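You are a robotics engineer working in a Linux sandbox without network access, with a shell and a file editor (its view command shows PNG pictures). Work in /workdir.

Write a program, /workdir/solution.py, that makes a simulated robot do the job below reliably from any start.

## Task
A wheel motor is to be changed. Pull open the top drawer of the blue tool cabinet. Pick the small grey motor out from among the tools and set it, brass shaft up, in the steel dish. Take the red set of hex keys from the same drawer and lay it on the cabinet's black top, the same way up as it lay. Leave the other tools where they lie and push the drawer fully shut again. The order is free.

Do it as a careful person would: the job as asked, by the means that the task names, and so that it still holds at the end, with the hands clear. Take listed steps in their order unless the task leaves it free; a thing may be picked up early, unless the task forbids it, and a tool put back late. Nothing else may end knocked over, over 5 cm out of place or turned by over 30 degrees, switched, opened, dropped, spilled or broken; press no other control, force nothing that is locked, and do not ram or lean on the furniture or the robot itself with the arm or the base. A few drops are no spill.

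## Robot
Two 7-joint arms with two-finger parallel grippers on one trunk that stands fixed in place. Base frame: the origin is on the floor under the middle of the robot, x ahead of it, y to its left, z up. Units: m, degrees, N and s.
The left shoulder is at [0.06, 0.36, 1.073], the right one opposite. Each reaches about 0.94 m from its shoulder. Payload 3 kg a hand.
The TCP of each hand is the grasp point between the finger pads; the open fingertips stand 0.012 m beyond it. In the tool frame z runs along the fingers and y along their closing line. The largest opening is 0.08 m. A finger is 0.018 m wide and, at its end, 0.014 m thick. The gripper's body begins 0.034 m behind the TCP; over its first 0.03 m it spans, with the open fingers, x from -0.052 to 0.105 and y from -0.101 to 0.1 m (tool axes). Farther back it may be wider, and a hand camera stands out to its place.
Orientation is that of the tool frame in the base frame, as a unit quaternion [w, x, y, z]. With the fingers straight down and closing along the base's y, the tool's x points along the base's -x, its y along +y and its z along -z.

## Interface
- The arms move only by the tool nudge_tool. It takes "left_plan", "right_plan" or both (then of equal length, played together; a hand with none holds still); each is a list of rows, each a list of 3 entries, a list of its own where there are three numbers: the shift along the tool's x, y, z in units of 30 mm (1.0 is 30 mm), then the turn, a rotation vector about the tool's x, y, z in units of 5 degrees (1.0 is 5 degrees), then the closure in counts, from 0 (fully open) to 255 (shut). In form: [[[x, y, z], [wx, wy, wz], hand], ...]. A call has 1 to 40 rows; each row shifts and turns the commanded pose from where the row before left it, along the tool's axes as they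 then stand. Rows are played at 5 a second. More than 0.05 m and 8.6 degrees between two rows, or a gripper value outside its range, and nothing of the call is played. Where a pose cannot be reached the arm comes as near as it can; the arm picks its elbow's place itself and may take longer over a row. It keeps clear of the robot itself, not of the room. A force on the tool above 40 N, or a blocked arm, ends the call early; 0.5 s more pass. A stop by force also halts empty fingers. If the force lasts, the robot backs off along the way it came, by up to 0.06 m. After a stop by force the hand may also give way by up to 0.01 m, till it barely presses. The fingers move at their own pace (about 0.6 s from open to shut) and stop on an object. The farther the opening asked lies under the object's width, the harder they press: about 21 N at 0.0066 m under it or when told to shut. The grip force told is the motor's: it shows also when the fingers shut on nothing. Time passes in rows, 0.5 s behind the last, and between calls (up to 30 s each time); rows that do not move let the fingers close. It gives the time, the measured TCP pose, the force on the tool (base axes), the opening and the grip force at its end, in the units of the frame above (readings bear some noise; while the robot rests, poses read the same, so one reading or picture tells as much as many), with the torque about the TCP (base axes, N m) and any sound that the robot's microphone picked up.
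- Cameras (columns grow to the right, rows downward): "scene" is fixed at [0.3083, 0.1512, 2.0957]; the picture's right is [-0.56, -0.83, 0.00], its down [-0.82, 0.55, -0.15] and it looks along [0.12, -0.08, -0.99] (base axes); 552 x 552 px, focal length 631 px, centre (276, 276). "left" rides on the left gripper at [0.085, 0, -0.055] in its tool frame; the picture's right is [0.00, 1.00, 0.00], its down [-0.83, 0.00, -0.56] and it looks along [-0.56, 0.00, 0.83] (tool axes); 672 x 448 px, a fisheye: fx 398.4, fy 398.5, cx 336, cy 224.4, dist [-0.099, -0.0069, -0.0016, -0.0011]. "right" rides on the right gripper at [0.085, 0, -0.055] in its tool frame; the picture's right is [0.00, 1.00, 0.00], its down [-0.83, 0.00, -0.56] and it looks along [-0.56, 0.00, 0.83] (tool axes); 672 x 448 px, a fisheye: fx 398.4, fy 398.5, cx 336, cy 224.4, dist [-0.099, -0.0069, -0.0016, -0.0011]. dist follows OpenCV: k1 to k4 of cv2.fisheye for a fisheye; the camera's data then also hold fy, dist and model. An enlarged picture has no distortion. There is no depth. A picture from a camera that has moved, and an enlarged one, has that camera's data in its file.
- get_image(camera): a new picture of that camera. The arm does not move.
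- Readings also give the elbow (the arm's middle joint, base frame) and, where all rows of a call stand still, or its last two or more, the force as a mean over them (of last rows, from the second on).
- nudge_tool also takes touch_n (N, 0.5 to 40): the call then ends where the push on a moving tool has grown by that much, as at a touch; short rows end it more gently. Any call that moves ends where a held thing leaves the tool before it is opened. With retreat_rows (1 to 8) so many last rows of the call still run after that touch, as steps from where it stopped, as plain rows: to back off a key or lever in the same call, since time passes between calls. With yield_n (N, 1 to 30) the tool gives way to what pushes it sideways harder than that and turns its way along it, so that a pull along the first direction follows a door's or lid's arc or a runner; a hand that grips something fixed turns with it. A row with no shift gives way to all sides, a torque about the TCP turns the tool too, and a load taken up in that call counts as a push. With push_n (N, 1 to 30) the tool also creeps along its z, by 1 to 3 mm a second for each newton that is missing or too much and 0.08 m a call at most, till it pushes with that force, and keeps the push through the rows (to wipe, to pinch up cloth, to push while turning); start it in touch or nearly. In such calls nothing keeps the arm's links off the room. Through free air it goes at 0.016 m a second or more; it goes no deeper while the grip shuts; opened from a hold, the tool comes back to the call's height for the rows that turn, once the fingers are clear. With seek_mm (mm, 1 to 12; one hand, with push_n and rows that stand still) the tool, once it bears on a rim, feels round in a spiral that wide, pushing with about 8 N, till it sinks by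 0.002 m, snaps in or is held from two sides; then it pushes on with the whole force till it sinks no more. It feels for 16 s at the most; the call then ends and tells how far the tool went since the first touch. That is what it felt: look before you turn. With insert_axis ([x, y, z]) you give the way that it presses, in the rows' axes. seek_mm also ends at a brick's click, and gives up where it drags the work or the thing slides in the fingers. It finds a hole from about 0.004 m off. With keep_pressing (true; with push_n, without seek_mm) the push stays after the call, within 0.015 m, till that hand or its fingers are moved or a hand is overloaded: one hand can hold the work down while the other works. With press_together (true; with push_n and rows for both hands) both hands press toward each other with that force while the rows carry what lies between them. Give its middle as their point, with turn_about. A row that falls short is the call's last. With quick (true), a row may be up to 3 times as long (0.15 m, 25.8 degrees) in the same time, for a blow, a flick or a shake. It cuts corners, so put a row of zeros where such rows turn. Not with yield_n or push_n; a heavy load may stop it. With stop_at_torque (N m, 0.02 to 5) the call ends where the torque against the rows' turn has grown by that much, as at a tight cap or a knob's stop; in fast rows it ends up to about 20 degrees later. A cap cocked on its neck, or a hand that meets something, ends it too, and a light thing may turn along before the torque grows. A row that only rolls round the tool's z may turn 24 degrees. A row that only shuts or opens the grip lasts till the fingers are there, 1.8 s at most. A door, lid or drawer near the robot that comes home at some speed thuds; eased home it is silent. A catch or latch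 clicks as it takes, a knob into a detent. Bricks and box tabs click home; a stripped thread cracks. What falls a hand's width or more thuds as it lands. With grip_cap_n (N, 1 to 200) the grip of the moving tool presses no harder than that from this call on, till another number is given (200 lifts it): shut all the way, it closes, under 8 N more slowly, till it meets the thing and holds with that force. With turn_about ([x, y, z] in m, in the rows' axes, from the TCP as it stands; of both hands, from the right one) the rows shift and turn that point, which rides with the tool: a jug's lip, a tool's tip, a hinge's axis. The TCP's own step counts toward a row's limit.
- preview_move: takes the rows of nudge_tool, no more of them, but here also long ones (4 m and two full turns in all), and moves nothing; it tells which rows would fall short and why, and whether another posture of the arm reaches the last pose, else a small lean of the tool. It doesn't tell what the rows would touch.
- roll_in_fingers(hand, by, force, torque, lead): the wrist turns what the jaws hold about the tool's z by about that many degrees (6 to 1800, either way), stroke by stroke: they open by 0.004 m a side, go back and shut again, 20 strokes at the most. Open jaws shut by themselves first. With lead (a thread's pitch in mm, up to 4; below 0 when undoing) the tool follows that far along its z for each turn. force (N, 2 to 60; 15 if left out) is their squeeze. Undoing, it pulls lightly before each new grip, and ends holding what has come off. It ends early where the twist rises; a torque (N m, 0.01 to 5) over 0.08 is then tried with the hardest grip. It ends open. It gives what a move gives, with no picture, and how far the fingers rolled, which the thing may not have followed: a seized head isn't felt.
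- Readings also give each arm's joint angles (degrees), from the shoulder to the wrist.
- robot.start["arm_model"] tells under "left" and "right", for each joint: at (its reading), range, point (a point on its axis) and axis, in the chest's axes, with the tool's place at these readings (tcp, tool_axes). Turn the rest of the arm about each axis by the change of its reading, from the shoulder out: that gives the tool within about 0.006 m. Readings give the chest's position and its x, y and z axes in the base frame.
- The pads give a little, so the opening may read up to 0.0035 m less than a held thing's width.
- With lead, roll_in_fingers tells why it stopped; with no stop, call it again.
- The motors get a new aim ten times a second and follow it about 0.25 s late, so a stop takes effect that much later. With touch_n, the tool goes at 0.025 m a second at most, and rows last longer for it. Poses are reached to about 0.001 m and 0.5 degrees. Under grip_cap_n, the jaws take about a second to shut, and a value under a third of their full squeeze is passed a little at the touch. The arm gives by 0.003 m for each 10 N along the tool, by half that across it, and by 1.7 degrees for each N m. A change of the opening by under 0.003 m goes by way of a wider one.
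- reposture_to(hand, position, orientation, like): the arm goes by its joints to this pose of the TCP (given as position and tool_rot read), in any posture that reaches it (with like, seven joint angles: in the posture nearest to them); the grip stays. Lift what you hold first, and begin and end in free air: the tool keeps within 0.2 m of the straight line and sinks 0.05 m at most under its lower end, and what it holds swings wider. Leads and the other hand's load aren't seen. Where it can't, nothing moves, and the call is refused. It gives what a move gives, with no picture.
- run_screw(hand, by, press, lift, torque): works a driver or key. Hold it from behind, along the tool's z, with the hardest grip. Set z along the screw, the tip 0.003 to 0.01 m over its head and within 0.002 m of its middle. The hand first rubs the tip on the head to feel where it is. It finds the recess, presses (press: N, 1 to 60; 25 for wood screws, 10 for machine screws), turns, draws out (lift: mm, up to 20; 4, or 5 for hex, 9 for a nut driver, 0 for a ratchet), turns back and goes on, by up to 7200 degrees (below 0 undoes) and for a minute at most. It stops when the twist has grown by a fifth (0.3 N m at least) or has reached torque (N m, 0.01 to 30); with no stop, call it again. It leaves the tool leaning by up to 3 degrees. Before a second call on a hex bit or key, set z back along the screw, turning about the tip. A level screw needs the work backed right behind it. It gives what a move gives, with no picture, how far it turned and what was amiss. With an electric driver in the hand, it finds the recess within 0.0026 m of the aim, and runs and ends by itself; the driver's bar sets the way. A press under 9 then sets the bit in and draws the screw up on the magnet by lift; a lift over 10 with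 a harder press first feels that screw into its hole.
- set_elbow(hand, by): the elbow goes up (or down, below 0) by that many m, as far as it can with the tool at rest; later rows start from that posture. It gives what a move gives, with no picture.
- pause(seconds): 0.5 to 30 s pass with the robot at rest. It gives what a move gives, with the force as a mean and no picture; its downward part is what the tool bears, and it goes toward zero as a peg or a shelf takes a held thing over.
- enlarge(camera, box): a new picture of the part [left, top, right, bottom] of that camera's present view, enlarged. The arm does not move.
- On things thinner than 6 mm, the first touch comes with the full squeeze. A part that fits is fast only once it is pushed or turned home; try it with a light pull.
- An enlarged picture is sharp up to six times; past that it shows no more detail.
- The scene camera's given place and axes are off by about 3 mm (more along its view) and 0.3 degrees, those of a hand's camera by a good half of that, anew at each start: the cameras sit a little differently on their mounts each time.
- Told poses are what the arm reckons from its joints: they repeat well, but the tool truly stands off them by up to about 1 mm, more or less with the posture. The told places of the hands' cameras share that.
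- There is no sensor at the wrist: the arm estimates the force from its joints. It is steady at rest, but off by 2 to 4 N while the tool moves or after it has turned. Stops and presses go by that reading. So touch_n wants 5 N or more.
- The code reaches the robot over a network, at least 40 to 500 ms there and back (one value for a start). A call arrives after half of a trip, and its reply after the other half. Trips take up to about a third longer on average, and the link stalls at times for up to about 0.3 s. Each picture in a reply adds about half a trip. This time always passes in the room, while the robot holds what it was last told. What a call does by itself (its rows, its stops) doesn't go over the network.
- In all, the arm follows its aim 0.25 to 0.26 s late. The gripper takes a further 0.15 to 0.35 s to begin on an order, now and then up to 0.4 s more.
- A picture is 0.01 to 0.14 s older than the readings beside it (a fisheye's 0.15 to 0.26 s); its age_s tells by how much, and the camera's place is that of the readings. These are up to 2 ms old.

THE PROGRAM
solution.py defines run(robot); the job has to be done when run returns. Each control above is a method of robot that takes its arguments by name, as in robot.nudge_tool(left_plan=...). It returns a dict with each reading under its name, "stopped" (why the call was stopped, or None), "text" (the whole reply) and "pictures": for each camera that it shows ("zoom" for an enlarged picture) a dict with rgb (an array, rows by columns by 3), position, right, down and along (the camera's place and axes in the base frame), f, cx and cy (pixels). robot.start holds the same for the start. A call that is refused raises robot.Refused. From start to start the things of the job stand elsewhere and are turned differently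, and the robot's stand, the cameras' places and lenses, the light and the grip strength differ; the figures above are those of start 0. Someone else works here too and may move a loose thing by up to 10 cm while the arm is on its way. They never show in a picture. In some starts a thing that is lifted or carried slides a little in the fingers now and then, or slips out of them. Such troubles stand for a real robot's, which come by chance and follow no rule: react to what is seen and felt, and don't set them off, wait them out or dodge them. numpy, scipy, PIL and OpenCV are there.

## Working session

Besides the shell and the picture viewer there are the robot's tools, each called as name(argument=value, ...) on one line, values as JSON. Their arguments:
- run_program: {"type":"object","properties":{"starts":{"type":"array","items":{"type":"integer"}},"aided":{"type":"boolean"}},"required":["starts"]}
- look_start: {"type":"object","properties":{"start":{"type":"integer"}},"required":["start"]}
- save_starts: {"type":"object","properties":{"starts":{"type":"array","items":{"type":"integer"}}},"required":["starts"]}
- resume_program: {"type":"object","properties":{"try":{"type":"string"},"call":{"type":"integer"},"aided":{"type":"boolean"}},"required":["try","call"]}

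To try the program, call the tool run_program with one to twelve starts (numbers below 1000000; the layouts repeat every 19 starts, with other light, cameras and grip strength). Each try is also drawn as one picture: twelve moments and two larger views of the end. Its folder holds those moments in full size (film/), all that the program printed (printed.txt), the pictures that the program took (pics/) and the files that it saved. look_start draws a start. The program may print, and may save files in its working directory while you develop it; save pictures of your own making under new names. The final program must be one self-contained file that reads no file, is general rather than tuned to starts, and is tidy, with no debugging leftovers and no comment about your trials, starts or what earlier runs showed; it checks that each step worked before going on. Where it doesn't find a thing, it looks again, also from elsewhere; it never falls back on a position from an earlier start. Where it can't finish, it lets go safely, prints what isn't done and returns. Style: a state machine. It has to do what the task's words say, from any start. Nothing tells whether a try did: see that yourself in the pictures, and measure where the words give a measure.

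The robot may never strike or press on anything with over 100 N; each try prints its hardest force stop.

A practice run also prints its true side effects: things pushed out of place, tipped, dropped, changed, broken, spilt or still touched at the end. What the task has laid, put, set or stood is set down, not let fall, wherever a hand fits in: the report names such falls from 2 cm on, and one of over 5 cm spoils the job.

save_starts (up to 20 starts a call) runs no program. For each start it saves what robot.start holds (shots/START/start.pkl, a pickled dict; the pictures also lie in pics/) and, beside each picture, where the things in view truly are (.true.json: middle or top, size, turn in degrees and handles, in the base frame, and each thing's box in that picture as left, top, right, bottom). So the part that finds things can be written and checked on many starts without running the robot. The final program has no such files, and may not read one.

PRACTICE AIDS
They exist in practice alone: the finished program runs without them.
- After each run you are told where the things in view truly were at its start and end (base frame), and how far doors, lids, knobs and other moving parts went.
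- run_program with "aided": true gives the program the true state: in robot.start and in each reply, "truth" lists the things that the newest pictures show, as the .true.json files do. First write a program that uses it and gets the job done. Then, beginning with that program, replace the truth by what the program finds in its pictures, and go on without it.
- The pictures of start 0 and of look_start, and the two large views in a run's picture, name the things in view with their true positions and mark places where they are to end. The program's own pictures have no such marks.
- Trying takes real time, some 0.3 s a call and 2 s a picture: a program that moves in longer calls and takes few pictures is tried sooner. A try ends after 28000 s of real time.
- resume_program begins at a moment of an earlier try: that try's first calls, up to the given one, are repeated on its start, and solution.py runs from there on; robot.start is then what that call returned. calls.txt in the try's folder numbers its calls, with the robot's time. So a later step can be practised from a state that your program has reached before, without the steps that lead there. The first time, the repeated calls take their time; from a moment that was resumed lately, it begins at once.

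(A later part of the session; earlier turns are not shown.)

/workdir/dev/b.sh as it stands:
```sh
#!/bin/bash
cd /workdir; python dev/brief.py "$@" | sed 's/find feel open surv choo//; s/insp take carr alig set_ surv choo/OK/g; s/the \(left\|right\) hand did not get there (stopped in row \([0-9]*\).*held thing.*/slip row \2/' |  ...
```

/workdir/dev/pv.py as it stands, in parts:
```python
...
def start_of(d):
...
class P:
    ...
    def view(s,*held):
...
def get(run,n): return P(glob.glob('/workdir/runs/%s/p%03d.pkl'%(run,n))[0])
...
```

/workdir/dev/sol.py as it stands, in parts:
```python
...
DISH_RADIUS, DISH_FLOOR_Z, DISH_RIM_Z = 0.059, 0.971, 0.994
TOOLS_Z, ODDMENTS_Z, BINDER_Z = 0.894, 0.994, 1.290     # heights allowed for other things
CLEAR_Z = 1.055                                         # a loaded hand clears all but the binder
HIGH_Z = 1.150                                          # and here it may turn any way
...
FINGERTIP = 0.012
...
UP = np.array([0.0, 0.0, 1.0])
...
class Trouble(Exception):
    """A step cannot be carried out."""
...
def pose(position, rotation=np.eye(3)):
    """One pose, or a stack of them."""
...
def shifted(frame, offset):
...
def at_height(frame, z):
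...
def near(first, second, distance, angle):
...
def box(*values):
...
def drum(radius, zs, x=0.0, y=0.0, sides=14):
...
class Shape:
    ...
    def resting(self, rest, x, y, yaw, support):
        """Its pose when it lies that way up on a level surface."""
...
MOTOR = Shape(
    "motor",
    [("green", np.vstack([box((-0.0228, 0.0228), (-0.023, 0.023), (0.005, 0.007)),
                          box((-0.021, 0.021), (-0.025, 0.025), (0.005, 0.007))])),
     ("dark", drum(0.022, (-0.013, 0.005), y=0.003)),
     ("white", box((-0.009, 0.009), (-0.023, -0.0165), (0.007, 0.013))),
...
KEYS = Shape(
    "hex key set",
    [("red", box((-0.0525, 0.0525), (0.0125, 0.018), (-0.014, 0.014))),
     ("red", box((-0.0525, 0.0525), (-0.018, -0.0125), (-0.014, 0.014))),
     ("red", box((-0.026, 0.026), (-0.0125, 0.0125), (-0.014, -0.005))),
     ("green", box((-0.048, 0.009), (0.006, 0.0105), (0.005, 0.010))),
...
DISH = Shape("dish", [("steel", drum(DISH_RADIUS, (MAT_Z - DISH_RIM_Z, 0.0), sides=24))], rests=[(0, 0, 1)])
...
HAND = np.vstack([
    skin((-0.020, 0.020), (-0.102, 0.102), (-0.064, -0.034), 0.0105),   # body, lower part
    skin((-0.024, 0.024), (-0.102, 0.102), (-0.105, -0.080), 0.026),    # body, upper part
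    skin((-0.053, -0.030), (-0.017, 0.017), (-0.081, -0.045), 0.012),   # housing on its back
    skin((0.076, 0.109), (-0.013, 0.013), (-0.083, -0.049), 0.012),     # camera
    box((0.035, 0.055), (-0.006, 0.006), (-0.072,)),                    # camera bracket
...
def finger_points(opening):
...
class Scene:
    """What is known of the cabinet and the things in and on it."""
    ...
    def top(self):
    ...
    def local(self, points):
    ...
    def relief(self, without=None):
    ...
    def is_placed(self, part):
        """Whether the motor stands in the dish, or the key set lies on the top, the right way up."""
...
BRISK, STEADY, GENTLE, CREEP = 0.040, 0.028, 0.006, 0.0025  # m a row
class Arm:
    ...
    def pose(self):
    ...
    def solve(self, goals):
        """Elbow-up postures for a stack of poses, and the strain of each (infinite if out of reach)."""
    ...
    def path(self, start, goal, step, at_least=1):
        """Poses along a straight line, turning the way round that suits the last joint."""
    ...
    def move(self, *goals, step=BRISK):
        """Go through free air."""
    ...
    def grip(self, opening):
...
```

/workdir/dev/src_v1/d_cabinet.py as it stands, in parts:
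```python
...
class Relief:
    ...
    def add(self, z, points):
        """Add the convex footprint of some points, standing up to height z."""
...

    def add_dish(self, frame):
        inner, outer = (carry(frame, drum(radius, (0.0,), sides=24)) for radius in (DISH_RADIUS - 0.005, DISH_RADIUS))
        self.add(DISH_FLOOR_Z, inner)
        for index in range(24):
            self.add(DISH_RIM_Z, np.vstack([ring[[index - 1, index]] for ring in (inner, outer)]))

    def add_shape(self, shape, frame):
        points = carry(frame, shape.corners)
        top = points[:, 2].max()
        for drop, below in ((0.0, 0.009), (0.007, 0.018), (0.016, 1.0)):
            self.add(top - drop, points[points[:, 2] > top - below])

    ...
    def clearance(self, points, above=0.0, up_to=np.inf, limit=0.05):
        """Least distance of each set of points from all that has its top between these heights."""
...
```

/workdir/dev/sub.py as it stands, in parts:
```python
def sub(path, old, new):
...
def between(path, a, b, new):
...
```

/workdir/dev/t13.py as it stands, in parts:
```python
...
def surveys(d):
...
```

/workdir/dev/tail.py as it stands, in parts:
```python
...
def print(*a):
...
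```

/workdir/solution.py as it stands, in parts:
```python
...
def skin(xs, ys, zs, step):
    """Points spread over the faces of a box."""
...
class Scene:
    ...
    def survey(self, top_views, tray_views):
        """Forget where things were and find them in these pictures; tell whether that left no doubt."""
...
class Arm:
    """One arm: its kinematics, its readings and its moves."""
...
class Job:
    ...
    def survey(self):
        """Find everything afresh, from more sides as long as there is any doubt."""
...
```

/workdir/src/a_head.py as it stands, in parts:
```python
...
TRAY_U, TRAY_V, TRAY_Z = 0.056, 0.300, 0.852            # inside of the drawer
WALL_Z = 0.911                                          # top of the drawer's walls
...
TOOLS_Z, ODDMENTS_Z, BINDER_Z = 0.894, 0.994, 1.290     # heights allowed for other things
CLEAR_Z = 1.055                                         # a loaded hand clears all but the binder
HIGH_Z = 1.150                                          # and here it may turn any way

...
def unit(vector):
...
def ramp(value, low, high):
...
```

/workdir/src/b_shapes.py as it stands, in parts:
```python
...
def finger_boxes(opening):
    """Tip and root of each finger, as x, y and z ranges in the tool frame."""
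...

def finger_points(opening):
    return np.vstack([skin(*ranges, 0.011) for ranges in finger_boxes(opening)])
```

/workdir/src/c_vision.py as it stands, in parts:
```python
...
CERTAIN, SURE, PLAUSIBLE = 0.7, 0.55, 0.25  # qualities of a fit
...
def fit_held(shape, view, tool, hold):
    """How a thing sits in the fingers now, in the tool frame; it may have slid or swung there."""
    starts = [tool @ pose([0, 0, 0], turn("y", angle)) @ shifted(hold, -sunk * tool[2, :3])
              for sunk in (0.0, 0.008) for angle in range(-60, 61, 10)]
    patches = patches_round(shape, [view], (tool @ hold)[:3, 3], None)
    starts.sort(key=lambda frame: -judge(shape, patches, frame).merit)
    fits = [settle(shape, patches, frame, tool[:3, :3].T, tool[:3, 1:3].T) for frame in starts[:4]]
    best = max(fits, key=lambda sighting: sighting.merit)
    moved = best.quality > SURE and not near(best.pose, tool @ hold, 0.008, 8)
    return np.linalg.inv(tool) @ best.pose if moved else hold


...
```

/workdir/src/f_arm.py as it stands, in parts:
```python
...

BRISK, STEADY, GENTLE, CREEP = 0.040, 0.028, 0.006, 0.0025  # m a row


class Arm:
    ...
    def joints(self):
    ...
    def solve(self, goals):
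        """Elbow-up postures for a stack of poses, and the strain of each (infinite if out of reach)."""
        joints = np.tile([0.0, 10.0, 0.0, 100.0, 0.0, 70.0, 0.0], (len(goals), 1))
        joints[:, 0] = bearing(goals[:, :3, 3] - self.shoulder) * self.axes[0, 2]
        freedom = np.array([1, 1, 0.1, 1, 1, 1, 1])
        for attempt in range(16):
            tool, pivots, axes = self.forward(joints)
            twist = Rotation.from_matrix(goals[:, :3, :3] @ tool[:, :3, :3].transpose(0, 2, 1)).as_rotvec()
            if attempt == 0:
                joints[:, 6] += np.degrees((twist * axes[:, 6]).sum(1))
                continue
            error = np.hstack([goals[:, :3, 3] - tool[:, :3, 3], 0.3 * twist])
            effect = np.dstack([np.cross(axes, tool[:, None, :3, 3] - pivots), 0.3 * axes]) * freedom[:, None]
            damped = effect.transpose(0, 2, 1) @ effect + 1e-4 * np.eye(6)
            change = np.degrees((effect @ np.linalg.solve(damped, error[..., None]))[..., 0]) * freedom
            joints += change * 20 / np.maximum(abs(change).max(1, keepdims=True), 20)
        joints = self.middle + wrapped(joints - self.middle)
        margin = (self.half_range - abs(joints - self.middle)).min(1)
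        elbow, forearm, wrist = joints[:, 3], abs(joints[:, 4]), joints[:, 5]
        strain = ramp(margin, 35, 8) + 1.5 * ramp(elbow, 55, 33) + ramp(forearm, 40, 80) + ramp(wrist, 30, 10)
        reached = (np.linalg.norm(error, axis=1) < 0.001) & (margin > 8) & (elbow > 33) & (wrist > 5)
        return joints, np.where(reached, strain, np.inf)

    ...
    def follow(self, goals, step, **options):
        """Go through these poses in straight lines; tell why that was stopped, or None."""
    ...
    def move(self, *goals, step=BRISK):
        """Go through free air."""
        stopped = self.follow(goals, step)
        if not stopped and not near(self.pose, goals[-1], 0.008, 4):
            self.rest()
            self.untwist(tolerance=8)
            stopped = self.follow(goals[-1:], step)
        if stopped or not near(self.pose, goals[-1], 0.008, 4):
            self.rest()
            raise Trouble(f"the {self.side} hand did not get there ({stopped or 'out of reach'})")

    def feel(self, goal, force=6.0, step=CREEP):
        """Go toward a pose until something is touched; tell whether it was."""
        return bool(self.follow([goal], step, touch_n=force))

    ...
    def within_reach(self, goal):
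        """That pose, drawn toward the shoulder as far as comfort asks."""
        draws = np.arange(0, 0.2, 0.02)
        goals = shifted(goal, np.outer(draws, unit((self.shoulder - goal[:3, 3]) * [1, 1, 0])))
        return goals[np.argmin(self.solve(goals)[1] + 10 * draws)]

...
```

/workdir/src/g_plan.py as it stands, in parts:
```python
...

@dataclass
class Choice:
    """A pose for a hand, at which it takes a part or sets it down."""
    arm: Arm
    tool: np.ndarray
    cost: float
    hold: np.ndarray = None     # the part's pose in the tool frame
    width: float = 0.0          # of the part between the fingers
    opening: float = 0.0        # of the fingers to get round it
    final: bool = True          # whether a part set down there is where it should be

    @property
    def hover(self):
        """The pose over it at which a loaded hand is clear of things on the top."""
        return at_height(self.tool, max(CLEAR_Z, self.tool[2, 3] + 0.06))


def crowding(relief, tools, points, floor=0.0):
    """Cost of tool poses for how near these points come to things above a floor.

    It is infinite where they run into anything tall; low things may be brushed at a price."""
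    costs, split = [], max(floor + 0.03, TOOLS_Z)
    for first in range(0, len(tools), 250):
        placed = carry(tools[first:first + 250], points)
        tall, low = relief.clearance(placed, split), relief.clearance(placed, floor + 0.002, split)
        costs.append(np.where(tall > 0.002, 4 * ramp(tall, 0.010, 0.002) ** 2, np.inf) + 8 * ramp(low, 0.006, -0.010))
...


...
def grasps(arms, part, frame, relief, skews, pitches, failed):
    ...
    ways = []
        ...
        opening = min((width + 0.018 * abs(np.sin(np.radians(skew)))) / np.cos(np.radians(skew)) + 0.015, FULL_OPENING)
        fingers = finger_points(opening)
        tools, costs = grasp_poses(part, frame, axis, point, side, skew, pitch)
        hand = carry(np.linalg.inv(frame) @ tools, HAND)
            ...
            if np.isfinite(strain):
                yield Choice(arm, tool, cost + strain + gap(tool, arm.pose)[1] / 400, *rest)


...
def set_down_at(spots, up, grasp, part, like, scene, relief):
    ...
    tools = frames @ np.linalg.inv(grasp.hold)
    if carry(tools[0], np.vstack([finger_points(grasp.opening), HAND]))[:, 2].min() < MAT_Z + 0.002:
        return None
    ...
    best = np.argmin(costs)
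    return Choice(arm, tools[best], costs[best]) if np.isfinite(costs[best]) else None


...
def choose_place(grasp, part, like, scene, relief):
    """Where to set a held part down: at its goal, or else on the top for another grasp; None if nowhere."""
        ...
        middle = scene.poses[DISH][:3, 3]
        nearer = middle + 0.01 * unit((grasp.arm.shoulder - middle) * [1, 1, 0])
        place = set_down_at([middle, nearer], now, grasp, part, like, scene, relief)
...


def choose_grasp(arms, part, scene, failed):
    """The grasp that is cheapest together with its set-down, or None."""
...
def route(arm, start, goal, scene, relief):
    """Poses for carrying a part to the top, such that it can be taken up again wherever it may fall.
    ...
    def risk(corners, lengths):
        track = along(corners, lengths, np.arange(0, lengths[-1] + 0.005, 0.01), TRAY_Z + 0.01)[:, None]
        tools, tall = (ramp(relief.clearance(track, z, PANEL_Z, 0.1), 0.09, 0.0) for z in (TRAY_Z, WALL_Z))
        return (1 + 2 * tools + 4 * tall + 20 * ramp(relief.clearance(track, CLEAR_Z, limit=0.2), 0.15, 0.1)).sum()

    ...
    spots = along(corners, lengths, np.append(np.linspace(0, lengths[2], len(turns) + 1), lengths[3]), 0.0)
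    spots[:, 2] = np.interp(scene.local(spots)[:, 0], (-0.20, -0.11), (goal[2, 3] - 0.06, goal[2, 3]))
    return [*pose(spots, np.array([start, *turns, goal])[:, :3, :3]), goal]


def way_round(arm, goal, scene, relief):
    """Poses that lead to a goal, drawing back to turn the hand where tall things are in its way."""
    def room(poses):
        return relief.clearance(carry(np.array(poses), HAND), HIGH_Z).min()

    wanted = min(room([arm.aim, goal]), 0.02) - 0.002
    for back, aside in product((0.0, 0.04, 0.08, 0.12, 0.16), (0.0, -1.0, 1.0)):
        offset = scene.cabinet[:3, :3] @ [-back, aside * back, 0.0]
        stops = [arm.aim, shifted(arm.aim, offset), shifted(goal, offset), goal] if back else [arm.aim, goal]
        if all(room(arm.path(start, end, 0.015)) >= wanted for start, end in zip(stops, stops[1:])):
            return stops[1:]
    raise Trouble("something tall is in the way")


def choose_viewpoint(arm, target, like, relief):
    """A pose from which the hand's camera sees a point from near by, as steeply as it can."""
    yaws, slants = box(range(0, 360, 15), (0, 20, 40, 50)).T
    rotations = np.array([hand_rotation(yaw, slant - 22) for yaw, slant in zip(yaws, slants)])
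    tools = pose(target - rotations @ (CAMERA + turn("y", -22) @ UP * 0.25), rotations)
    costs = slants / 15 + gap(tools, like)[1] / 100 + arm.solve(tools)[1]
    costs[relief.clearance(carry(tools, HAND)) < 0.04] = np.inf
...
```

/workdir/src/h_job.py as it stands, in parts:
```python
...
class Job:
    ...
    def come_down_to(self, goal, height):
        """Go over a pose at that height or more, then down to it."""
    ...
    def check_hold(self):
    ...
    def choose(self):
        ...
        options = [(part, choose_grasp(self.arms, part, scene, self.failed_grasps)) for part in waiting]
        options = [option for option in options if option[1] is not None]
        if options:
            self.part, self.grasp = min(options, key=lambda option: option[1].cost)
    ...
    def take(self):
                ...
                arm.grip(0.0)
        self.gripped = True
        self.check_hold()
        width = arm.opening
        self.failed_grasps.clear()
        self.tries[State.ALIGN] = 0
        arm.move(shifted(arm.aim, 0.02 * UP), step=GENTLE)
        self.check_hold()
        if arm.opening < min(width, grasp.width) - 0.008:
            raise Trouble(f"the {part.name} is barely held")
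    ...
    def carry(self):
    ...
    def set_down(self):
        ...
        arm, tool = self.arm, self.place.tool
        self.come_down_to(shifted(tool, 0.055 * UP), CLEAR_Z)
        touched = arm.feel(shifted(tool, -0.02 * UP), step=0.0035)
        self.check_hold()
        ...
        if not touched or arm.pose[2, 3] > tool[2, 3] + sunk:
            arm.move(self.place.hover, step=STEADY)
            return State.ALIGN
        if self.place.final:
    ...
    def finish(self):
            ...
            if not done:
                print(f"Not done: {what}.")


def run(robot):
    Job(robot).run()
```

View /workdir/dev/m.png

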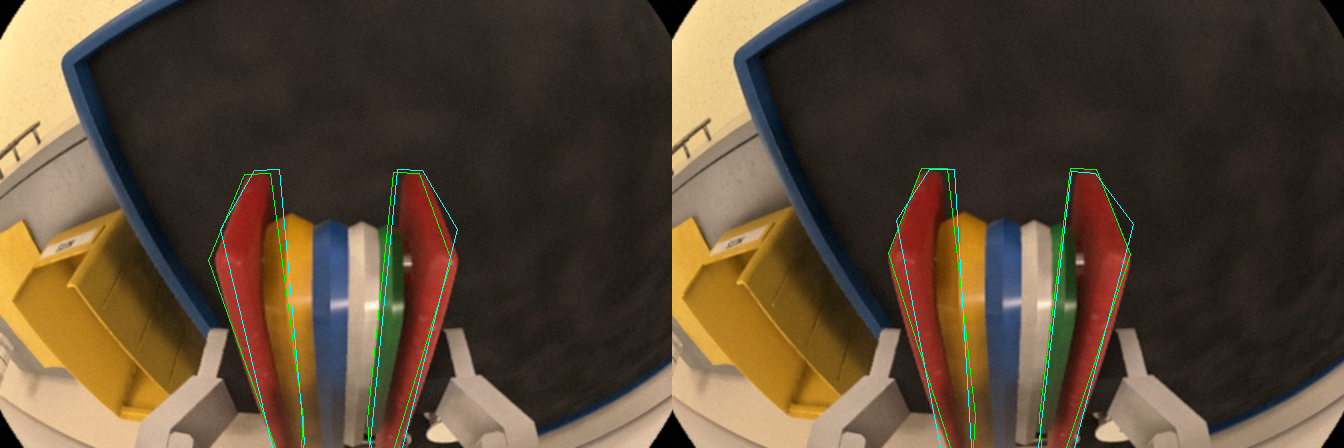

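```bash
cd /workdir && python - <<'E'
import glob,re
out=[]
for f in sorted(glob.glob('runs/01[678]*/log.txt')+glob.glob('runs/02[23]*/log.txt')):
    st=None;ops=[]
    for l in open(f):
        if 'grasp:' in l: w=float(re.search(r' w ([\d.]+)',l)[1])
        if l.startswith('=='):
            if st=='take' and len(ops)>1: out.append((round((ops[-2]-w)*1e3,1),len(ops)-1,f[5:16]))
            st=l.split()[1];ops=[]
        m=re.search(r'op ([\d.]+) ([\d.]+) J',l)
        if m and st=='take' and float(m[2])>5: ops.append(float(m[1]))
out.sort();print(len(out),out[:6],out[-8:]);print([o for o in out if o[1]>1])
E
grep SLID /tmp/all.txt | cut -c1-120 | head -20; grep -A6 -B6 'drop hex' runs/023_start50/log.txt | cut -c1-170
```

```text
149 [(-43.0, 1, '023_start45'), (-40.4, 3, '023_start45'), (-15.9, 1, '023_start50'), (-15.7, 1, '023_start50'), (-1.7, 1, '023_start45'), (-1.0, 1, '018_start40')] [(0.8, 1, '016_start10'), (0.8, 1, '016_start13'), (0.8, 1, '018_start32'), (0.9, 1, '017_start24'), (0.9, 2, '018_start31'), (1.0, 1, '022_start48'), (1.1, 5, '022_start50'), (1.4, 5, '023_start50')]
[(-40.4, 3, '023_start45'), (0.9, 2, '018_start31'), (1.1, 5, '022_start50'), (1.4, 5, '023_start50')]
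   SLID #53 TRUE hex key [0.732, 0.179, 0.974] yaw 16.0 tilt 0 in hand [ 7. -1. 10.] was [10. -0.  3.]
   SLID #84 TRUE spare w [0.723, 0.004, 0.984] yaw 150.0 tilt 0 in hand [ 2.  2. 15.] was [ 3.  1. 12.]
   SLID #53 TRUE hex key [0.725, 0.184, 0.974] yaw 15.0 tilt 0 in hand [-18.   1.   9.] was [-14.   0.   3.]
   SLID #75 TRUE hex key [0.747, 0.206, 0.974] yaw -134.0 tilt 0 in hand [-5. -0. 18.] was [-6. -0. 13.]
   SLID #88 TRUE hex key [0.752, -0.168, 0.974] yaw -30.0 tilt 0 in hand [16.  2. 18.] was [17. -1. 17.]
   SLID #45 TRUE hex key [0.747, -0.167, 0.974] yaw -52.0 tilt 0 in hand [-4.  0. 14.] was [-2. -0.  4.]
    #77 165s nudge l n1 [0.3801, -0.1999, 0.8774] ypr 152 -10 8 F [-0.4, -1.5, -0.4] op 0.0374 21.0 J [46, 28, 14, 116, -11, 25, -140]  
    #78 166s nudge l n1 [0.3802, -0.1998, 0.8774] ypr 152 -10 8 F [-0.2, -1.5, -0.7] op 0.0424 0.1 J [45, 28, 15, 116, -11, 25, -140]  
    #79 168s nudge l n1 [0.38, -0.1997, 0.8778] ypr 152 -10 8 F [0.0, -1.2, -0.7] op 0.0374 21.2 J [45, 28, 14, 116, -11, 25, -140]  
    #80 169s nudge l n4 [0.3805, -0.1987, 0.8964] ypr 152 -10 8 F [0.3, 2.4, -1.5] op 0.0361 17.9 J [45, 26, 15, 116, -11, 27, -140]  
        TRUE hex key [0.397, -0.209, 0.882] yaw -28.0 tilt 7 in hand [17. -0. 18.]
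== carry
TUMBLE: drop hex key set 7 rows before the end
    #81 173s nudge l n17 [0.7049, -0.0619, 1.0536] ypr 165 -10 0 F [-1.0, -1.4, -0.1] op 0.048 0.1 J [27, 38, 10, 68, -10, 65, -157]  
        TRUE hex key [0.601, -0.11, 0.866] yaw 110.0 tilt 0 FROM [0.397, -0.209, 0.882]
    #82 175s nudge l n1 [0.705, -0.061, 1.0536] ypr 165 -10 -0 F [-0.4, -0.9, 1.6] op 0.0 16.5 J [28, 38, 9, 68, -10, 65, -157]  
CARRY: the hex key set is not in the hand
== recover
    #84 178s nudge l n7 [0.5978, -0.0602, 1.1503] ypr 165 -10 -0 F [-0.2, -1.1, -1.4] op 0.0 16.4 J [28, 17, 13, 87, -9, 68, -152]  
```

```bash
cd /workdir && cat > /tmp/e.py <<'E'
import sys;sys.path.insert(0,'/workdir/dev')
from sub import *
sub('src/c_vision.py','''    moved = best.quality > SURE and not near(best.pose, tool @ hold, 0.008, 8)
    return np.linalg.inv(tool) @ best.pose if moved else hold
''','''    if best.quality < SURE or near(best.pose, tool @ hold, 0.012, 15):
        return hold
    return np.linalg.inv(tool) @ at_height(best.pose, min(best.pose[2, 3], (tool @ hold)[2, 3]))
''')
sub('src/c_vision.py','it may have slid or swung there','it may have sunk or swung there')
between('src/d_cabinet.py','    def add_dish','    def add_shape','''    def add_dish(self, frame):
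        rings = [carry(frame, drum(DISH_RADIUS - inset, (0.0,), sides=24)) for inset in (0.011, 0.005, 0.0)]
        self.add(DISH_FLOOR_Z, rings[0])
        for index in range(24):
            for z, band in (((DISH_FLOOR_Z + DISH_RIM_Z) / 2, rings[:2]), (DISH_RIM_Z, rings[1:])):
                self.add(z, np.vstack([ring[[index - 1, index]] for ring in band]))

''')
sub('src/g_plan.py','max(floor + 0.03, TOOLS_Z)','max(floor + 0.015, TOOLS_Z)')
sub('src/g_plan.py','''        fingers = finger_points(opening)
''','''        fingers = np.vstack([finger_points(opening), box((-0.009, 0.009), (-width / 2, width / 2), (FINGERTIP,))])
''')
sub('src/g_plan.py','''        """The pose over it at which a loaded hand is clear of things on the top."""
        return at_height(self.tool, max(CLEAR_Z, self.tool[2, 3] + 0.06))
''','''        """The pose over it at which a held part is just clear of the dish's rim."""
        return shifted(self.tool, 0.045 * UP)
''')
sub('src/g_plan.py','''    spots[:, 2] = np.interp(scene.local(spots)[:, 0], (-0.20, -0.11), (goal[2, 3] - 0.06, goal[2, 3]))
    return [*pose(spots, np.array([start, *turns, goal])[:, :3, :3]), goal]
''','''    height = max(CLEAR_Z, goal[2, 3] + 0.015)
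    spots[:, 2] = np.interp(scene.local(spots)[:, 0], (-0.20, -0.11), (height - 0.06, height))
    return [*pose(spots, np.array([start, *turns, goal])[:, :3, :3]), at_height(goal, height), goal]
''')
between('src/g_plan.py','def way_round','def choose_viewpoint','''def way_round(arm, goal, scene, relief):
    """Poses that lead to a goal, drawing back to turn the hand where it lacks room or reach."""
    def room(poses):
        return relief.clearance(carry(np.array(poses), HAND), HIGH_Z).min()

    wanted, stretched = min(room([arm.aim, goal]), 0.02) - 0.002, []
    for back, aside in [(0.0, 0.0), *product((0.04, 0.08, 0.12, 0.16), (0.0, -1.0, 1.0))]:
        offset = scene.cabinet[:3, :3] @ [-back, aside * back, 0.0]
        stops = [arm.aim, shifted(arm.aim, offset), shifted(goal, offset), goal] if back else [arm.aim, goal]
        poses = np.vstack([arm.path(start, end, 0.015) for start, end in zip(stops, stops[1:])])
        if room(poses) >= wanted:
            if np.isfinite(arm.solve(poses)[1]).all():
                return stops[1:]
            stretched.append(stops[1:])
    if not stretched:
        raise Trouble("something tall is in the way")
    return stretched[0]


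''')
sub('src/h_job.py','''        options = [option for option in options if option[1] is not None]
''','''        # A part that has slipped into its place is set down anew only if the fingers have ample room.
        options = [(part, grasp) for part, grasp in options if grasp and (grasp.cost < 3 or not scene.is_placed(part))]
''')
sub('src/h_job.py','''        self.gripped = True
        self.check_hold()
        width = arm.opening
''','''        width = arm.opening
        if not grasp.width / 2 < width < grasp.width + 0.005:
            arm.grip(grasp.opening)
            raise Trouble(f"the fingers did not close on the {part.name}")
        self.gripped = True
''')
sub('src/h_job.py','''        self.come_down_to(shifted(tool, 0.055 * UP), CLEAR_Z)
''','''        arm.move(self.place.hover, step=STEADY)
''')
sub('src/h_job.py','''                print(f"Not done: {what}.")
''','''                print(f"Not done: {what}.")
        for part in (MOTOR, KEYS):
            if scene.is_placed(part) and part not in self.laid:
                print(f"Not done: the {part.name} slipped into its place and could not be set down anew.")
''')
E
cat dev/sub.py; python /tmp/e.py; dev/build.sh; grep -n -A12 'def add_dish' src/d_cabinet.py | tail -6
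```

```text
def sub(path, old, new):
    path='/workdir/'+path
    s=open(path).read(); assert s.count(old)==1,(path,old,s.count(old)); open(path,'w').write(s.replace(old,new))
def between(path, a, b, new):
    path='/workdir/'+path
    s=open(path).read(); assert s.count(a)==1,(path,a,s.count(a)); i=s.index(a); j=s.index(b,i) if b else len(s)
    open(path,'w').write(s[:i]+new+s[j:])
119-    def add_shape(self, shape, frame):
120-        points = carry(frame, shape.corners)
121-        top = points[:, 2].max()
122-        for drop, below in ((0.0, 0.009), (0.007, 0.018), (0.016, 1.0)):
123-            self.add(top - drop, points[points[:, 2] > top - below])
124-
```

```bash
cd /workdir && cat > /tmp/e.py <<'E'
import sys;sys.path.insert(0,'/workdir/dev')
from sub import *
sub('src/g_plan.py','''np.vstack([finger_points(opening), box((-0.009, 0.009), (-width / 2, width / 2), (FINGERTIP,))])''','''finger_points(opening, width)''')
sub('src/g_plan.py','''finger_points(grasp.opening)''','''finger_points(grasp.opening, grasp.width)''')
between('src/b_shapes.py','def finger_points',None,'''def finger_points(opening, width):
    """Points on the open fingers, and on the way that their tips go to close on a thing."""
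    swept = box((-0.009, 0.009), np.outer((-0.5, 0.5), (width, (width + opening) / 2)).ravel(), (FINGERTIP,))
    return np.vstack([swept, *(skin(*ranges, 0.011) for ranges in finger_boxes(opening))])


''')
E
python /tmp/e.py; dev/build.sh dbg; cat dev/drop.py >> solution.py; OMP_NUM_THREADS=1 timeout 200 python - <<'E'
import sys;sys.path.insert(0,'dev')
from t13 import *
for run in('016_start18','022_start49','022_start50'):
    d='/workdir/runs/'+run;ps=[get(run,n) for n in surveys(d)[0][:3]]
    st=dict(start_of(d));arms=[Arm(None,st,h) for h in('right','left')]
    sc=ps[2].scene;sc.survey([ps[2].view()],[p.view() for p in ps[:2]])
    for part in(MOTOR,KEYS):
        g=choose_grasp(arms,part,sc,[])
        if g is None: print(run,part.name,None);continue
        r=sc.relief(without=part);p=choose_place(g,part,g.tool,sc,r);print(run,part.name,'%.1f %.1f'%(g.cost,p.cost),len(route(g.arm,g.tool,p.hover,sc,r)),len(way_round(g.arm,at_height(g.tool,1.1),sc,r)))
E
```

```text
016_start18 motor 4.1 0.6 15 1
016_start18 hex key set 0.7 0.3 7 1
022_start49 motor 1.1 1.1 28 1
022_start49 hex key set 0.4 0.6 11 1
022_start50 motor 1.2 0.1 10 1
022_start50 hex key set 5.9 0.4 10 1
```

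run_program(starts=[45,50,51,52,53,54,36,37], aided=true)

```text
start 45: the program ran to its end; ended at 398 s after 149 calls; force stops 0; side effects: motor was dropped, not set down; spare wheel motor was let fall 6 cm into its place; picture: runs/024_start45/film.png
truly, at the start (base frame, m): top tool cabinet drawer middle [0.761, 0.0, 0.872], slid to 0.0 (shut 0.0, open 0.375); weigh dish top [0.743, 0.023, 0.971], turned -105.0 degrees; tool cabinet top top [0.86, 0.0, 0.96], turned -90.0 degrees; weighing dish middle [0.743, 0.023, 0.977], turned -105.0 degrees; ring binder middle [0.92, 0.28, 1.119], turned -90.0 degrees
truly, at the end (base frame, m): top tool cabinet drawer middle [0.761, 0.0, 0.872], slid to -0.0 (shut 0.0, open 0.375); spare wheel motor middle [0.75, 0.024, 0.984], turned -14.0 degrees; weigh dish top [0.743, 0.023, 0.971], turned -105.0 degrees; hex key set middle [0.728, -0.241, 0.974], turned 165.0 degrees; tool cabinet top top [0.86, 0.0, 0.96], turned -90.0 degrees
truly, parts that move: top tool cabinet drawer slides from 0 (shut) to 375 (open) mm: 0 at the start, 0 to 359.7 on the way, -0 at the end; second tool cabinet drawer slides from 0 (shut) to 375 (open) mm: 0 at the start, 0 to 0 on the way, 0 at the end; third tool cabinet drawer slides from 0 (shut) to 375 (open) mm: 0 at the start, 0 to 0 on the way, 0 at the end; fourth tool cabinet drawer slides from 0 (shut) to 375 (open) mm: 0 at the start, 0 to 0 on the way, 0 at the end; motor shaft turns from 0 (shut) to 360 (open) degrees: -0 at the start, -0 to -0 on the way, -0 at the end

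start 50: the program ran to its end; ended at 1092 s after 495 calls; force stops 0; side effects: hex key set was dropped, not set down; motor was dropped, not set down; spare wheel motor was let fall 6 cm into its place; picture: runs/024_start50/film.png
truly, at the start (base frame, m): top tool cabinet drawer middle [0.761, 0.05, 0.872], slid to 0.0 (shut 0.0, open 0.375); weigh dish top [0.71, 0.115, 0.971], turned 111.0 degrees; tool cabinet top top [0.86, 0.05, 0.96], turned -90.0 degrees; weighing dish middle [0.71, 0.115, 0.977], turned 111.0 degrees; ring binder middle [0.92, 0.33, 1.119], turned -90.0 degrees
truly, at the end (base frame, m): top tool cabinet drawer middle [0.761, 0.05, 0.872], slid to -0.0 (shut 0.0, open 0.375); spare wheel motor middle [0.714, 0.12, 0.984], turned -14.0 degrees; weigh dish top [0.71, 0.115, 0.971], turned 111.0 degrees; hex key set middle [0.728, -0.195, 0.974], turned -165.0 degrees; tool cabinet top top [0.86, 0.05, 0.96], turned -90.0 degrees
truly, parts that move: top tool cabinet drawer slides from 0 (shut) to 375 (open) mm: 0 at the start, 0 to 360.4 on the way, -0 at the end; second tool cabinet drawer slides from 0 (shut) to 375 (open) mm: 0 at the start, 0 to 0 on the way, 0 at the end; third tool cabinet drawer slides from 0 (shut) to 375 (open) mm: 0 at the start, 0 to 0 on the way, 0 at the end; fourth tool cabinet drawer slides from 0 (shut) to 375 (open) mm: 0 at the start, 0 to 0 on the way, 0 at the end; motor shaft turns from 0 (shut) to 360 (open) degrees: -0 at the start, -0 to -0 on the way, -0 at the end

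start 51: the program ran to its end; ended at 602 s after 256 calls; force stops 0; side effects: none; picture: runs/024_start51/film.png
truly, at the start (base frame, m): top tool cabinet drawer middle [0.711, 0.05, 0.872], slid to 0.0 (shut 0.0, open 0.375); weigh dish top [0.653, -0.006, 0.971], turned -19.0 degrees; tool cabinet top top [0.81, 0.05, 0.96], turned -90.0 degrees; weighing dish middle [0.653, -0.006, 0.977], turned -19.0 degrees; ring binder middle [0.87, 0.33, 1.119], turned -90.0 degrees; second tool cabinet drawer middle [0.711, 0.05, 0.779], slid to 0.0 (shut 0.0, open 0.375); solder reel middle [0.9, -0.15, 0.972], turned 180.0 degrees
truly, at the end (base frame, m): top tool cabinet drawer middle [0.711, 0.05, 0.872], slid to -0.0 (shut 0.0, open 0.375); spare wheel motor middle [0.654, -0.008, 0.984], turned 165.0 degrees; weigh dish top [0.653, -0.006, 0.971], turned -19.0 degrees; hex key set middle [0.679, -0.191, 0.974], turned -180.0 degrees; tool cabinet top top [0.81, 0.05, 0.96], turned -90.0 degrees
truly, parts that move: top tool cabinet drawer slides from 0 (shut) to 375 (open) mm: 0 at the start, 0 to 360.1 on the way, -0 at the end; second tool cabinet drawer slides from 0 (shut) to 375 (open) mm: 0 at the start, 0 to 0 on the way, 0 at the end; third tool cabinet drawer slides from 0 (shut) to 375 (open) mm: 0 at the start, 0 to 0 on the way, 0 at the end; fourth tool cabinet drawer slides from 0 (shut) to 375 (open) mm: 0 at the start, 0 to 0 on the way, 0 at the end; motor shaft turns from 0 (shut) to 360 (open) degrees: 0 at the start, -4.3 to 0 on the way, -2.1 at the end

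start 52: the program ran to its end; ended at 302 s after 130 calls; force stops 0; side effects: motor was dropped, not set down; hex key set was dropped, not set down; spare wheel motor was let fall 6 cm into its place; hex key set was let fall 5 cm into its place; picture: runs/024_start52/film.png
truly, at the start (base frame, m): top tool cabinet drawer middle [0.761, 0.05, 0.872], slid to 0.0 (shut 0.0, open 0.375); weigh dish top [0.848, 0.007, 0.971], turned -74.0 degrees; tool cabinet top top [0.86, 0.05, 0.96], turned -90.0 degrees; ring binder middle [0.92, 0.33, 1.119], turned -90.0 degrees; weighing dish middle [0.848, 0.007, 0.977], turned -74.0 degrees
truly, at the end (base frame, m): top tool cabinet drawer middle [0.761, 0.05, 0.872], slid to -0.0 (shut 0.0, open 0.375); spare wheel motor middle [0.858, 0.004, 0.984], turned -15.0 degrees; weigh dish top [0.848, 0.007, 0.971], turned -74.0 degrees; hex key set middle [0.728, 0.138, 0.974], turned 165.0 degrees; tool cabinet top top [0.86, 0.05, 0.96], turned -90.0 degrees
truly, parts that move: top tool cabinet drawer slides from 0 (shut) to 375 (open) mm: 0 at the start, 0 to 359.6 on the way, -0 at the end; second tool cabinet drawer slides from 0 (shut) to 375 (open) mm: 0 at the start, 0 to 0 on the way, 0 at the end; third tool cabinet drawer slides from 0 (shut) to 375 (open) mm: 0 at the start, 0 to 0 on the way, 0 at the end; fourth tool cabinet drawer slides from 0 (shut) to 375 (open) mm: 0 at the start, 0 to 0 on the way, 0 at the end; motor shaft turns from 0 (shut) to 360 (open) degrees: 0 at the start, 0 to 0 on the way, 0 at the end

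start 53: the program ran to its end; ended at 785 s after 350 calls; force stops 0; side effects: motor was dropped, not set down; spare wheel motor was let fall 6 cm into its place; hex key set was let fall 4 cm into its place; picture: runs/024_start53/film.png
truly, at the start (base frame, m): top tool cabinet drawer middle [0.711, 0.0, 0.872], slid to 0.0 (shut 0.0, open 0.375); weigh dish top [0.679, 0.047, 0.971], turned 71.0 degrees; tool cabinet top top [0.81, 0.0, 0.96], turned -90.0 degrees; weighing dish middle [0.679, 0.047, 0.977], turned 71.0 degrees; solder reel middle [0.9, -0.2, 0.972], turned 180.0 degrees; solder reel middle [0.95, -0.27, 0.972], turned 180.0 degrees
truly, at the end (base frame, m): top tool cabinet drawer middle [0.711, 0.0, 0.872], slid to -0.0 (shut 0.0, open 0.375); spare wheel motor middle [0.669, 0.033, 0.984], turned 106.0 degrees; weigh dish top [0.679, 0.047, 0.971], turned 71.0 degrees; hex key set middle [0.69, -0.245, 0.974], turned -164.0 degrees; tool cabinet top top [0.81, 0.0, 0.96], turned -90.0 degrees
truly, parts that move: top tool cabinet drawer slides from 0 (shut) to 375 (open) mm: 0 at the start, 0 to 360.6 on the way, -0 at the end; second tool cabinet drawer slides from 0 (shut) to 375 (open) mm: 0 at the start, 0 to 0 on the way, 0 at the end; third tool cabinet drawer slides from 0 (shut) to 375 (open) mm: 0 at the start, 0 to 0 on the way, 0 at the end; fourth tool cabinet drawer slides from 0 (shut) to 375 (open) mm: 0 at the start, 0 to 0 on the way, 0 at the end; motor shaft turns from 0 (shut) to 360 (open) degrees: 0 at the start, 0 to 0 on the way, -0 at the end

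start 54: the program ran to its end; ended at 412 s after 141 calls; force stops 0; side effects: hex key set tipped; hex key set was dropped, not set down; motor was dropped, not set down; spare wheel motor was let fall 5 cm into its place; picture: runs/024_start54/film.png
truly, at the start (base frame, m): top tool cabinet drawer middle [0.761, 0.1, 0.872], slid to 0.0 (shut 0.0, open 0.375); weigh dish top [0.858, 0.125, 0.971], turned 101.0 degrees; tool cabinet top top [0.86, 0.1, 0.96], turned -90.0 degrees; ring binder middle [0.92, 0.38, 1.119], turned -90.0 degrees; weighing dish middle [0.858, 0.125, 0.977], turned 101.0 degrees
truly, at the end (base frame, m): top tool cabinet drawer middle [0.761, 0.1, 0.872], slid to -0.0 (shut 0.0, open 0.375); spare wheel motor middle [0.867, 0.143, 0.984], turned 90.0 degrees; weigh dish top [0.858, 0.125, 0.971], turned 101.0 degrees; tool cabinet top top [0.86, 0.1, 0.96], turned -90.0 degrees
truly, parts that move: top tool cabinet drawer slides from 0 (shut) to 375 (open) mm: 0 at the start, 0 to 359.5 on the way, -0 at the end; second tool cabinet drawer slides from 0 (shut) to 375 (open) mm: 0 at the start, 0 to 0 on the way, 0 at the end; third tool cabinet drawer slides from 0 (shut) to 375 (open) mm: 0 at the start, 0 to 0 on the way, 0 at the end; fourth tool cabinet drawer slides from 0 (shut) to 375 (open) mm: 0 at the start, 0 to 0 on the way, 0 at the end; motor shaft turns from 0 (shut) to 360 (open) degrees: 0 at the start, 0 to 0 on the way, 0 at the end

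start 36: the program ran to its end; ended at 630 s after 256 calls; force stops 0; side effects: none; picture: runs/024_start36/film.png
truly, at the start (base frame, m): top tool cabinet drawer middle [0.761, 0.1, 0.872], slid to 0.0 (shut 0.0, open 0.375); weigh dish top [0.72, 0.213, 0.971], turned 90.0 degrees; tool cabinet top top [0.86, 0.1, 0.96], turned -90.0 degrees; weighing dish middle [0.72, 0.213, 0.977], turned 90.0 degrees; solder reel middle [0.95, -0.1, 0.972], turned 180.0 degrees; solder reel middle [1.0, -0.17, 0.972], turned 180.0 degrees; ring binder middle [0.92, 0.38, 1.119], turned -90.0 degrees
truly, at the end (base frame, m): top tool cabinet drawer middle [0.761, 0.1, 0.872], slid to -0.0 (shut 0.0, open 0.375); spare wheel motor middle [0.72, 0.213, 0.984], turned 90.0 degrees; weigh dish top [0.722, 0.212, 0.971], turned 87.0 degrees; hex key set middle [0.726, -0.136, 0.974], turned -15.0 degrees; tool cabinet top top [0.86, 0.1, 0.96], turned -90.0 degrees
truly, parts that move: top tool cabinet drawer slides from 0 (shut) to 375 (open) mm: 0 at the start, 0 to 360.8 on the way, -0 at the end; second tool cabinet drawer slides from 0 (shut) to 375 (open) mm: 0 at the start, 0 to 0 on the way, 0 at the end; third tool cabinet drawer slides from 0 (shut) to 375 (open) mm: 0 at the start, 0 to 0 on the way, 0 at the end; fourth tool cabinet drawer slides from 0 (shut) to 375 (open) mm: 0 at the start, 0 to 0 on the way, 0 at the end; motor shaft turns from 0 (shut) to 360 (open) degrees: 0 at the start, 0 to 0 on the way, -0 at the end

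start 37: the program ran to its end; ended at 323 s after 128 calls; force stops 0; side effects: motor was dropped, not set down; hex key set was dropped, not set down; spare wheel motor was let fall 5 cm into its place; hex key set was let fall 5 cm into its place; picture: runs/024_start37/film.png
truly, at the start (base frame, m): top tool cabinet drawer middle [0.711, 0.2, 0.872], slid to 0.0 (shut 0.0, open 0.375); weigh dish top [0.776, 0.182, 0.971], turned -9.0 degrees; tool cabinet top top [0.81, 0.2, 0.96], turned -90.0 degrees; weighing dish middle [0.776, 0.182, 0.977], turned -9.0 degrees
truly, at the end (base frame, m): top tool cabinet drawer middle [0.711, 0.2, 0.872], slid to -0.0 (shut 0.0, open 0.375); spare wheel motor middle [0.772, 0.181, 0.984], turned -124.0 degrees; weigh dish top [0.776, 0.182, 0.971], turned -9.0 degrees; hex key set middle [0.679, -0.04, 0.974], turned -15.0 degrees; tool cabinet top top [0.81, 0.2, 0.96], turned -90.0 degrees
truly, parts that move: top tool cabinet drawer slides from 0 (shut) to 375 (open) mm: 0 at the start, 0 to 360.7 on the way, -0 at the end; second tool cabinet drawer slides from 0 (shut) to 375 (open) mm: 0 at the start, 0 to 0 on the way, 0 at the end; third tool cabinet drawer slides from 0 (shut) to 375 (open) mm: 0 at the start, 0 to 0 on the way, 0 at the end; fourth tool cabinet drawer slides from 0 (shut) to 375 (open) mm: 0 at the start, 0 to 0 on the way, 0 at the end; motor shaft turns from 0 (shut) to 360 (open) degrees: 0 at the start, 0 to 0 on the way, 0 at the end
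```

```bash
cd /workdir && cat > dev/c.sh <<'E'
#!/bin/bash
/workdir/dev/b.sh "$1" | sed 's/FROM \[[^]]*\]//g; s/TRUE //g; s/!! #[0-9]* //g; s/rows before the end//g; s/CARRY: the [a-z ]* is not in the hand//g; s/reco surv choo/R/g; s/insp take carr/itc/g; s/TUMBLE: //g; s/hex key set/keys/g; s/shut surv choo fini/END/; s/  */ /g; s/NOTE[^)]*)/NOTE/g' | cut -c1-${2:-900}
E
chmod +x dev/c.sh; dev/c.sh '024*' 1300
```

```text
024_start36 itc drop motor 3 #46 spare w [0.73, 0.188, 0.994] yaw 46.0 tilt 85 R itc drop keys 1 #93 hex key [0.731, -0.144, 0.974] yaw -15.0 tilt 0 R OK itc alig set_ surv choo OK END
024_start37 itc drop keys 3 #40 hex key [0.66, -0.005, 0.974] yaw -9.0 tilt 0 R OK itc drop motor 1 R END Not done: the motor slipped into its place and could not be set down anew.

024_start45 itc drop motor 2 #48 spare w [0.75, 0.024, 0.984] yaw -14.0 tilt 0 R itc drop keys 1 R OK END Not done: the motor slipped into its place and could not be set down anew.

024_start50 itc drop motor 2 R itc drop keys 7 [#85 'thud'] #85 hex key [0.602, -0.177, 0.866] yaw -37.0 tilt 0 R insp take [touch #107] TAKE: something is in the way to the keys R insp take [touch #128] TAKE: something is in the way to the keys R insp take [touch #147] TAKE: the fingers did not close on the keys R insp take [touch #168] TAKE: the fingers did not close on the keys R insp take [touch #189] carr #192 hex key [0.537, -0.204, 0.87] yaw 6.0 tilt 90 CARRY: slip row 5 R insp take #230 hex key [0.618, -0.188, 0.87] yaw 6.0 tilt 90 TAKE: the fingers did not close on the keys R itc NOTE NOTE CARRY: the left hand did not get there (out of reach) reco put_ NOTE #285 hex key [0.554, -0.197, 0.87] yaw -1.0 tilt 90 surv choo OK OK itc alig set_ SLID #425 hex key [0.727, -0.196, 0.977] yaw -90.0 tilt 3 in hand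 [21. 0. 20.] w
024_start51 itc drop motor 6 [#48 'thud'] #48 spare w [0.485, 0.044, 0.874] yaw 152.0 tilt 137 R OK itc alig set_ surv choo OK itc drop keys 1 #194 hex key [0.665, 0.157, 0.974] yaw -180.0 tilt 0 R OK END
024_start52 itc drop keys 2 #48 hex key [0.734, 0.149, 0.974] yaw 165.0 tilt 0 R OK itc drop motor 2 #98 spare w [0.858, 0.004, 0.984] yaw -15.0 tilt 0 R END Not done: the motor slipped into its place and could not be set down anew.

024_start53 itc drop motor 5 #48 spare w [0.669, 0.033, 0.984] yaw 106.0 tilt 0 R itc drop keys 5 #77 hex key [0.45, -0.242, 0.866] yaw 52.0 tilt 180 R itc CARRY: slip row 7 R itc alig set_ surv NOTE NOTE SURVEY: the left hand did not get there (out of reach) R itc alig set_ #229 hex key [0.67, -0.227, 0.974] yaw -45.0 tilt 0 surv choo itc #251 hex key [0.684, -0.222, 0.978] yaw -77.0 tilt 90 CARRY: slip row 8 R itc #294 hex key [0.61, -0.181, 0.98] yaw -103.0 tilt 12 CARRY: slip row 9 R itc alig set_ SLID #322 hex key [0.69, -0.245, 0.974] yaw -164.0 
024_start54 itc drop keys 5 #40 hex key [0.455, -0.172, 0.87] yaw -165.0 tilt 90 R itc drop motor 1 #85 spare w [0.867, 0.143, 0.984] yaw 90.0 tilt 0 R END Not done: the keys does not lie right way up on the top. Not done: the motor slipped into its place and could not be set down anew.
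```

```bash
cd /workdir && cat > /tmp/e.py <<'E'
import sys;sys.path.insert(0,'/workdir/dev')
from sub import *
sub('src/a_head.py','''CLEAR_Z = 1.055                                         # a loaded hand clears all but the binder
''','''CARRY_Z = 1.016                                         # underside of a part carried over the top
CLEAR_Z = 1.055                                         # a hand here clears all but the binder
''')
sub('src/g_plan.py','''    final: bool = True          # whether a part set down there is where it should be

    @property
    def hover(self):
        """The pose over it at which a held part is just clear of the dish's rim."""
        return shifted(self.tool, 0.045 * UP)
''','''''')
between('src/g_plan.py','''@dataclass
class Choice''','def crowding','''@dataclass
class Grasp:
    """A way to take a part."""
    arm: Arm
    tool: np.ndarray
    cost: float
    hold: np.ndarray    # the part's pose in the tool frame
    width: float        # of the part between the fingers
    opening: float      # of the fingers to get round it


@dataclass
class Place:
    """A way to set a held part down."""
    tool: np.ndarray
    hover: np.ndarray   # the tool over it, at carrying height
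    cost: float
    final: bool = True  # whether the part is then where it should be


''')
sub('src/g_plan.py','yield Choice(','yield Grasp(')
sub('src/g_plan.py','''    return Choice(arm, tools[best], costs[best]) if np.isfinite(costs[best]) else None
''','''    rise = CARRY_Z - carry(tools[best] @ grasp.hold, part.corners)[:, 2].min()
    return Place(tools[best], shifted(tools[best], rise * UP), costs[best]) if np.isfinite(costs[best]) else None
''')
sub('src/g_plan.py','''    height = max(CLEAR_Z, goal[2, 3] + 0.015)
    spots[:, 2] = np.interp(scene.local(spots)[:, 0], (-0.20, -0.11), (height - 0.06, height))
    return [*pose(spots, np.array([start, *turns, goal])[:, :3, :3]), at_height(goal, height), goal]
''','''    spots[:, 2] = goal[2, 3] - 0.04 * ramp(scene.local(spots)[:, 0], -0.11, -0.18)
    return [*pose(spots, np.array([start, *turns, goal])[:, :3, :3]), goal]
''')
sub('src/g_plan.py','for z in (TRAY_Z, WALL_Z))','for z in (TRAY_Z, TOOLS_Z))')
sub('src/f_arm.py','''            stopped = self.follow(goals[-1:], step)
''','''            stopped = self.follow(self.detour(goals[-1]), step)
''')
sub('src/f_arm.py','''    def feel(self''','''    def detour(self, goal):
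        """Poses for a second try; a stretched arm first turns its hand nearer to the shoulder."""
        if self.joints[3] > STRETCHED:
            return [goal]
        over = at_height(goal, max(goal[2, 3], self.aim[2, 3], CLEAR_Z))
        nearer = at_height(shifted(self.aim, 0.12 * self.inward(self.aim[:3, 3])), over[2, 3])
        return [at_height(self.aim, over[2, 3]), nearer, pose(nearer[:3, 3], goal[:3, :3]), over, goal]

    def inward(self, point):
        """The level direction from a point toward the shoulder."""
        return unit((self.shoulder - point) * [1, 1, 0])

    def feel(self''')
sub('src/f_arm.py','np.outer(draws, unit((self.shoulder - goal[:3, 3]) * [1, 1, 0]))','np.outer(draws, self.inward(goal[:3, 3]))')
sub('src/g_plan.py','0.01 * unit((grasp.arm.shoulder - middle) * [1, 1, 0])','0.01 * grasp.arm.inward(middle)')
sub('src/f_arm.py','''# m a row
''','''# m a row
STRETCHED = 33                                              # the elbow's least bend
''')
sub('src/f_arm.py','ramp(elbow, 55, 33)','ramp(elbow, 55, STRETCHED)')
sub('src/f_arm.py','(elbow > 33)','(elbow > STRETCHED)')
E
python /tmp/e.py; dev/build.sh; cat > dev/t22.py <<'E'
import sys;sys.path.insert(0,'/workdir/dev')
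from pv import *
st=start_of('/workdir/runs/022_start49');arms=[Arm(None,dict(st),s) for s in('right','left')]
sc=Scene(pose([0.598,0,0]));sc.travel=0.361;sc.poses[DISH]=pose([0.75,0.05,DISH_RIM_Z])
for off in(0,5,10,15,20,26):
    o=[]
    for yaw in(0,25,45):
        sc.poses[MOTOR]=MOTOR.resting(UP,0.75+off/1000,0.05,yaw,DISH_FLOOR_Z);g=choose_grasp(arms,MOTOR,sc,[])
        o.append(g and '%.1f w%.0f rise %.0f'%(g.cost,g.width*1e3,(g.tool[2,3]-0.984)*1e3))
    print(off,o,flush=True)
E
OMP_NUM_THREADS=1 python dev/t22.py; grep -A7 -B4 '#107 ' runs/024_start50/log.txt | cut -c1-150 | head -8; python dev/pv.py 024_start50:101,105
```

```text
0 ['2.9 w46 rise 15', '3.1 w46 rise 15', '2.9 w46 rise 15']
5 ['4.9 w50 rise 15', '5.8 w46 rise 15', '5.6 w46 rise 15']
10 ['5.6 w50 rise 15', None, '11.1 w50 rise 15']
15 ['11.8 w50 rise 15', None, None]
20 [None, None, None]
26 [None, None, None]
== take
    #103 227s nudge r n8 [0.5783, -0.1705, 0.9564] ypr -17 20 -8 F [3.2, -3.2, 1.1] op 0.0798 0.1 J [64, 8, -41, 132, -25, 33, 59]  
    #105 get_image {'camera': 'right'}
    #106 229s nudge r n1 [0.5791, -0.1705, 0.9564] ypr -17 20 -8 F [2.5, -3.1, -0.7] op 0.0598 0.0 J [64, 8, -41, 132, -25, 33, 58]  
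    #107 233s nudge r n19 T6 [0.5791, -0.1691, 0.8991] ypr -17 20 -8 F [-1.0, -0.1, 0.1] op 0.0598 0.0 J [61, 17, -38, 133, -21, 25, 59] STOP stopped 
TAKE: something is in the way to the hex key set
== recover
    #109 236s nudge r n10 [0.5779, -0.1689, 1.1497] ypr -17 20 -8 F [-0.4, 0.3, -1.3] op 0.0598 0.0 J [62, -9, -35, 118, -28, 62, 55]  Traceback (most recent call last):
  File "/workdir/dev/pv.py", line 27, in <module>
    for n in ns.split(','): ims.append(get(run,int(n)).pic['rgb'])
                                       ~~~^^^^^^^^^^^^
  File "/workdir/dev/pv.py", line 22, in get
    def get(run,n): return P(glob.glob('/workdir/runs/%s/p%03d.pkl'%(run,n))[0])
                             ~~~~~~~~~~~~~~~~~~~~~~~~~~~~~~~~~~~~~~~~~~~~~~~^^^
IndexError: list index out of range
```

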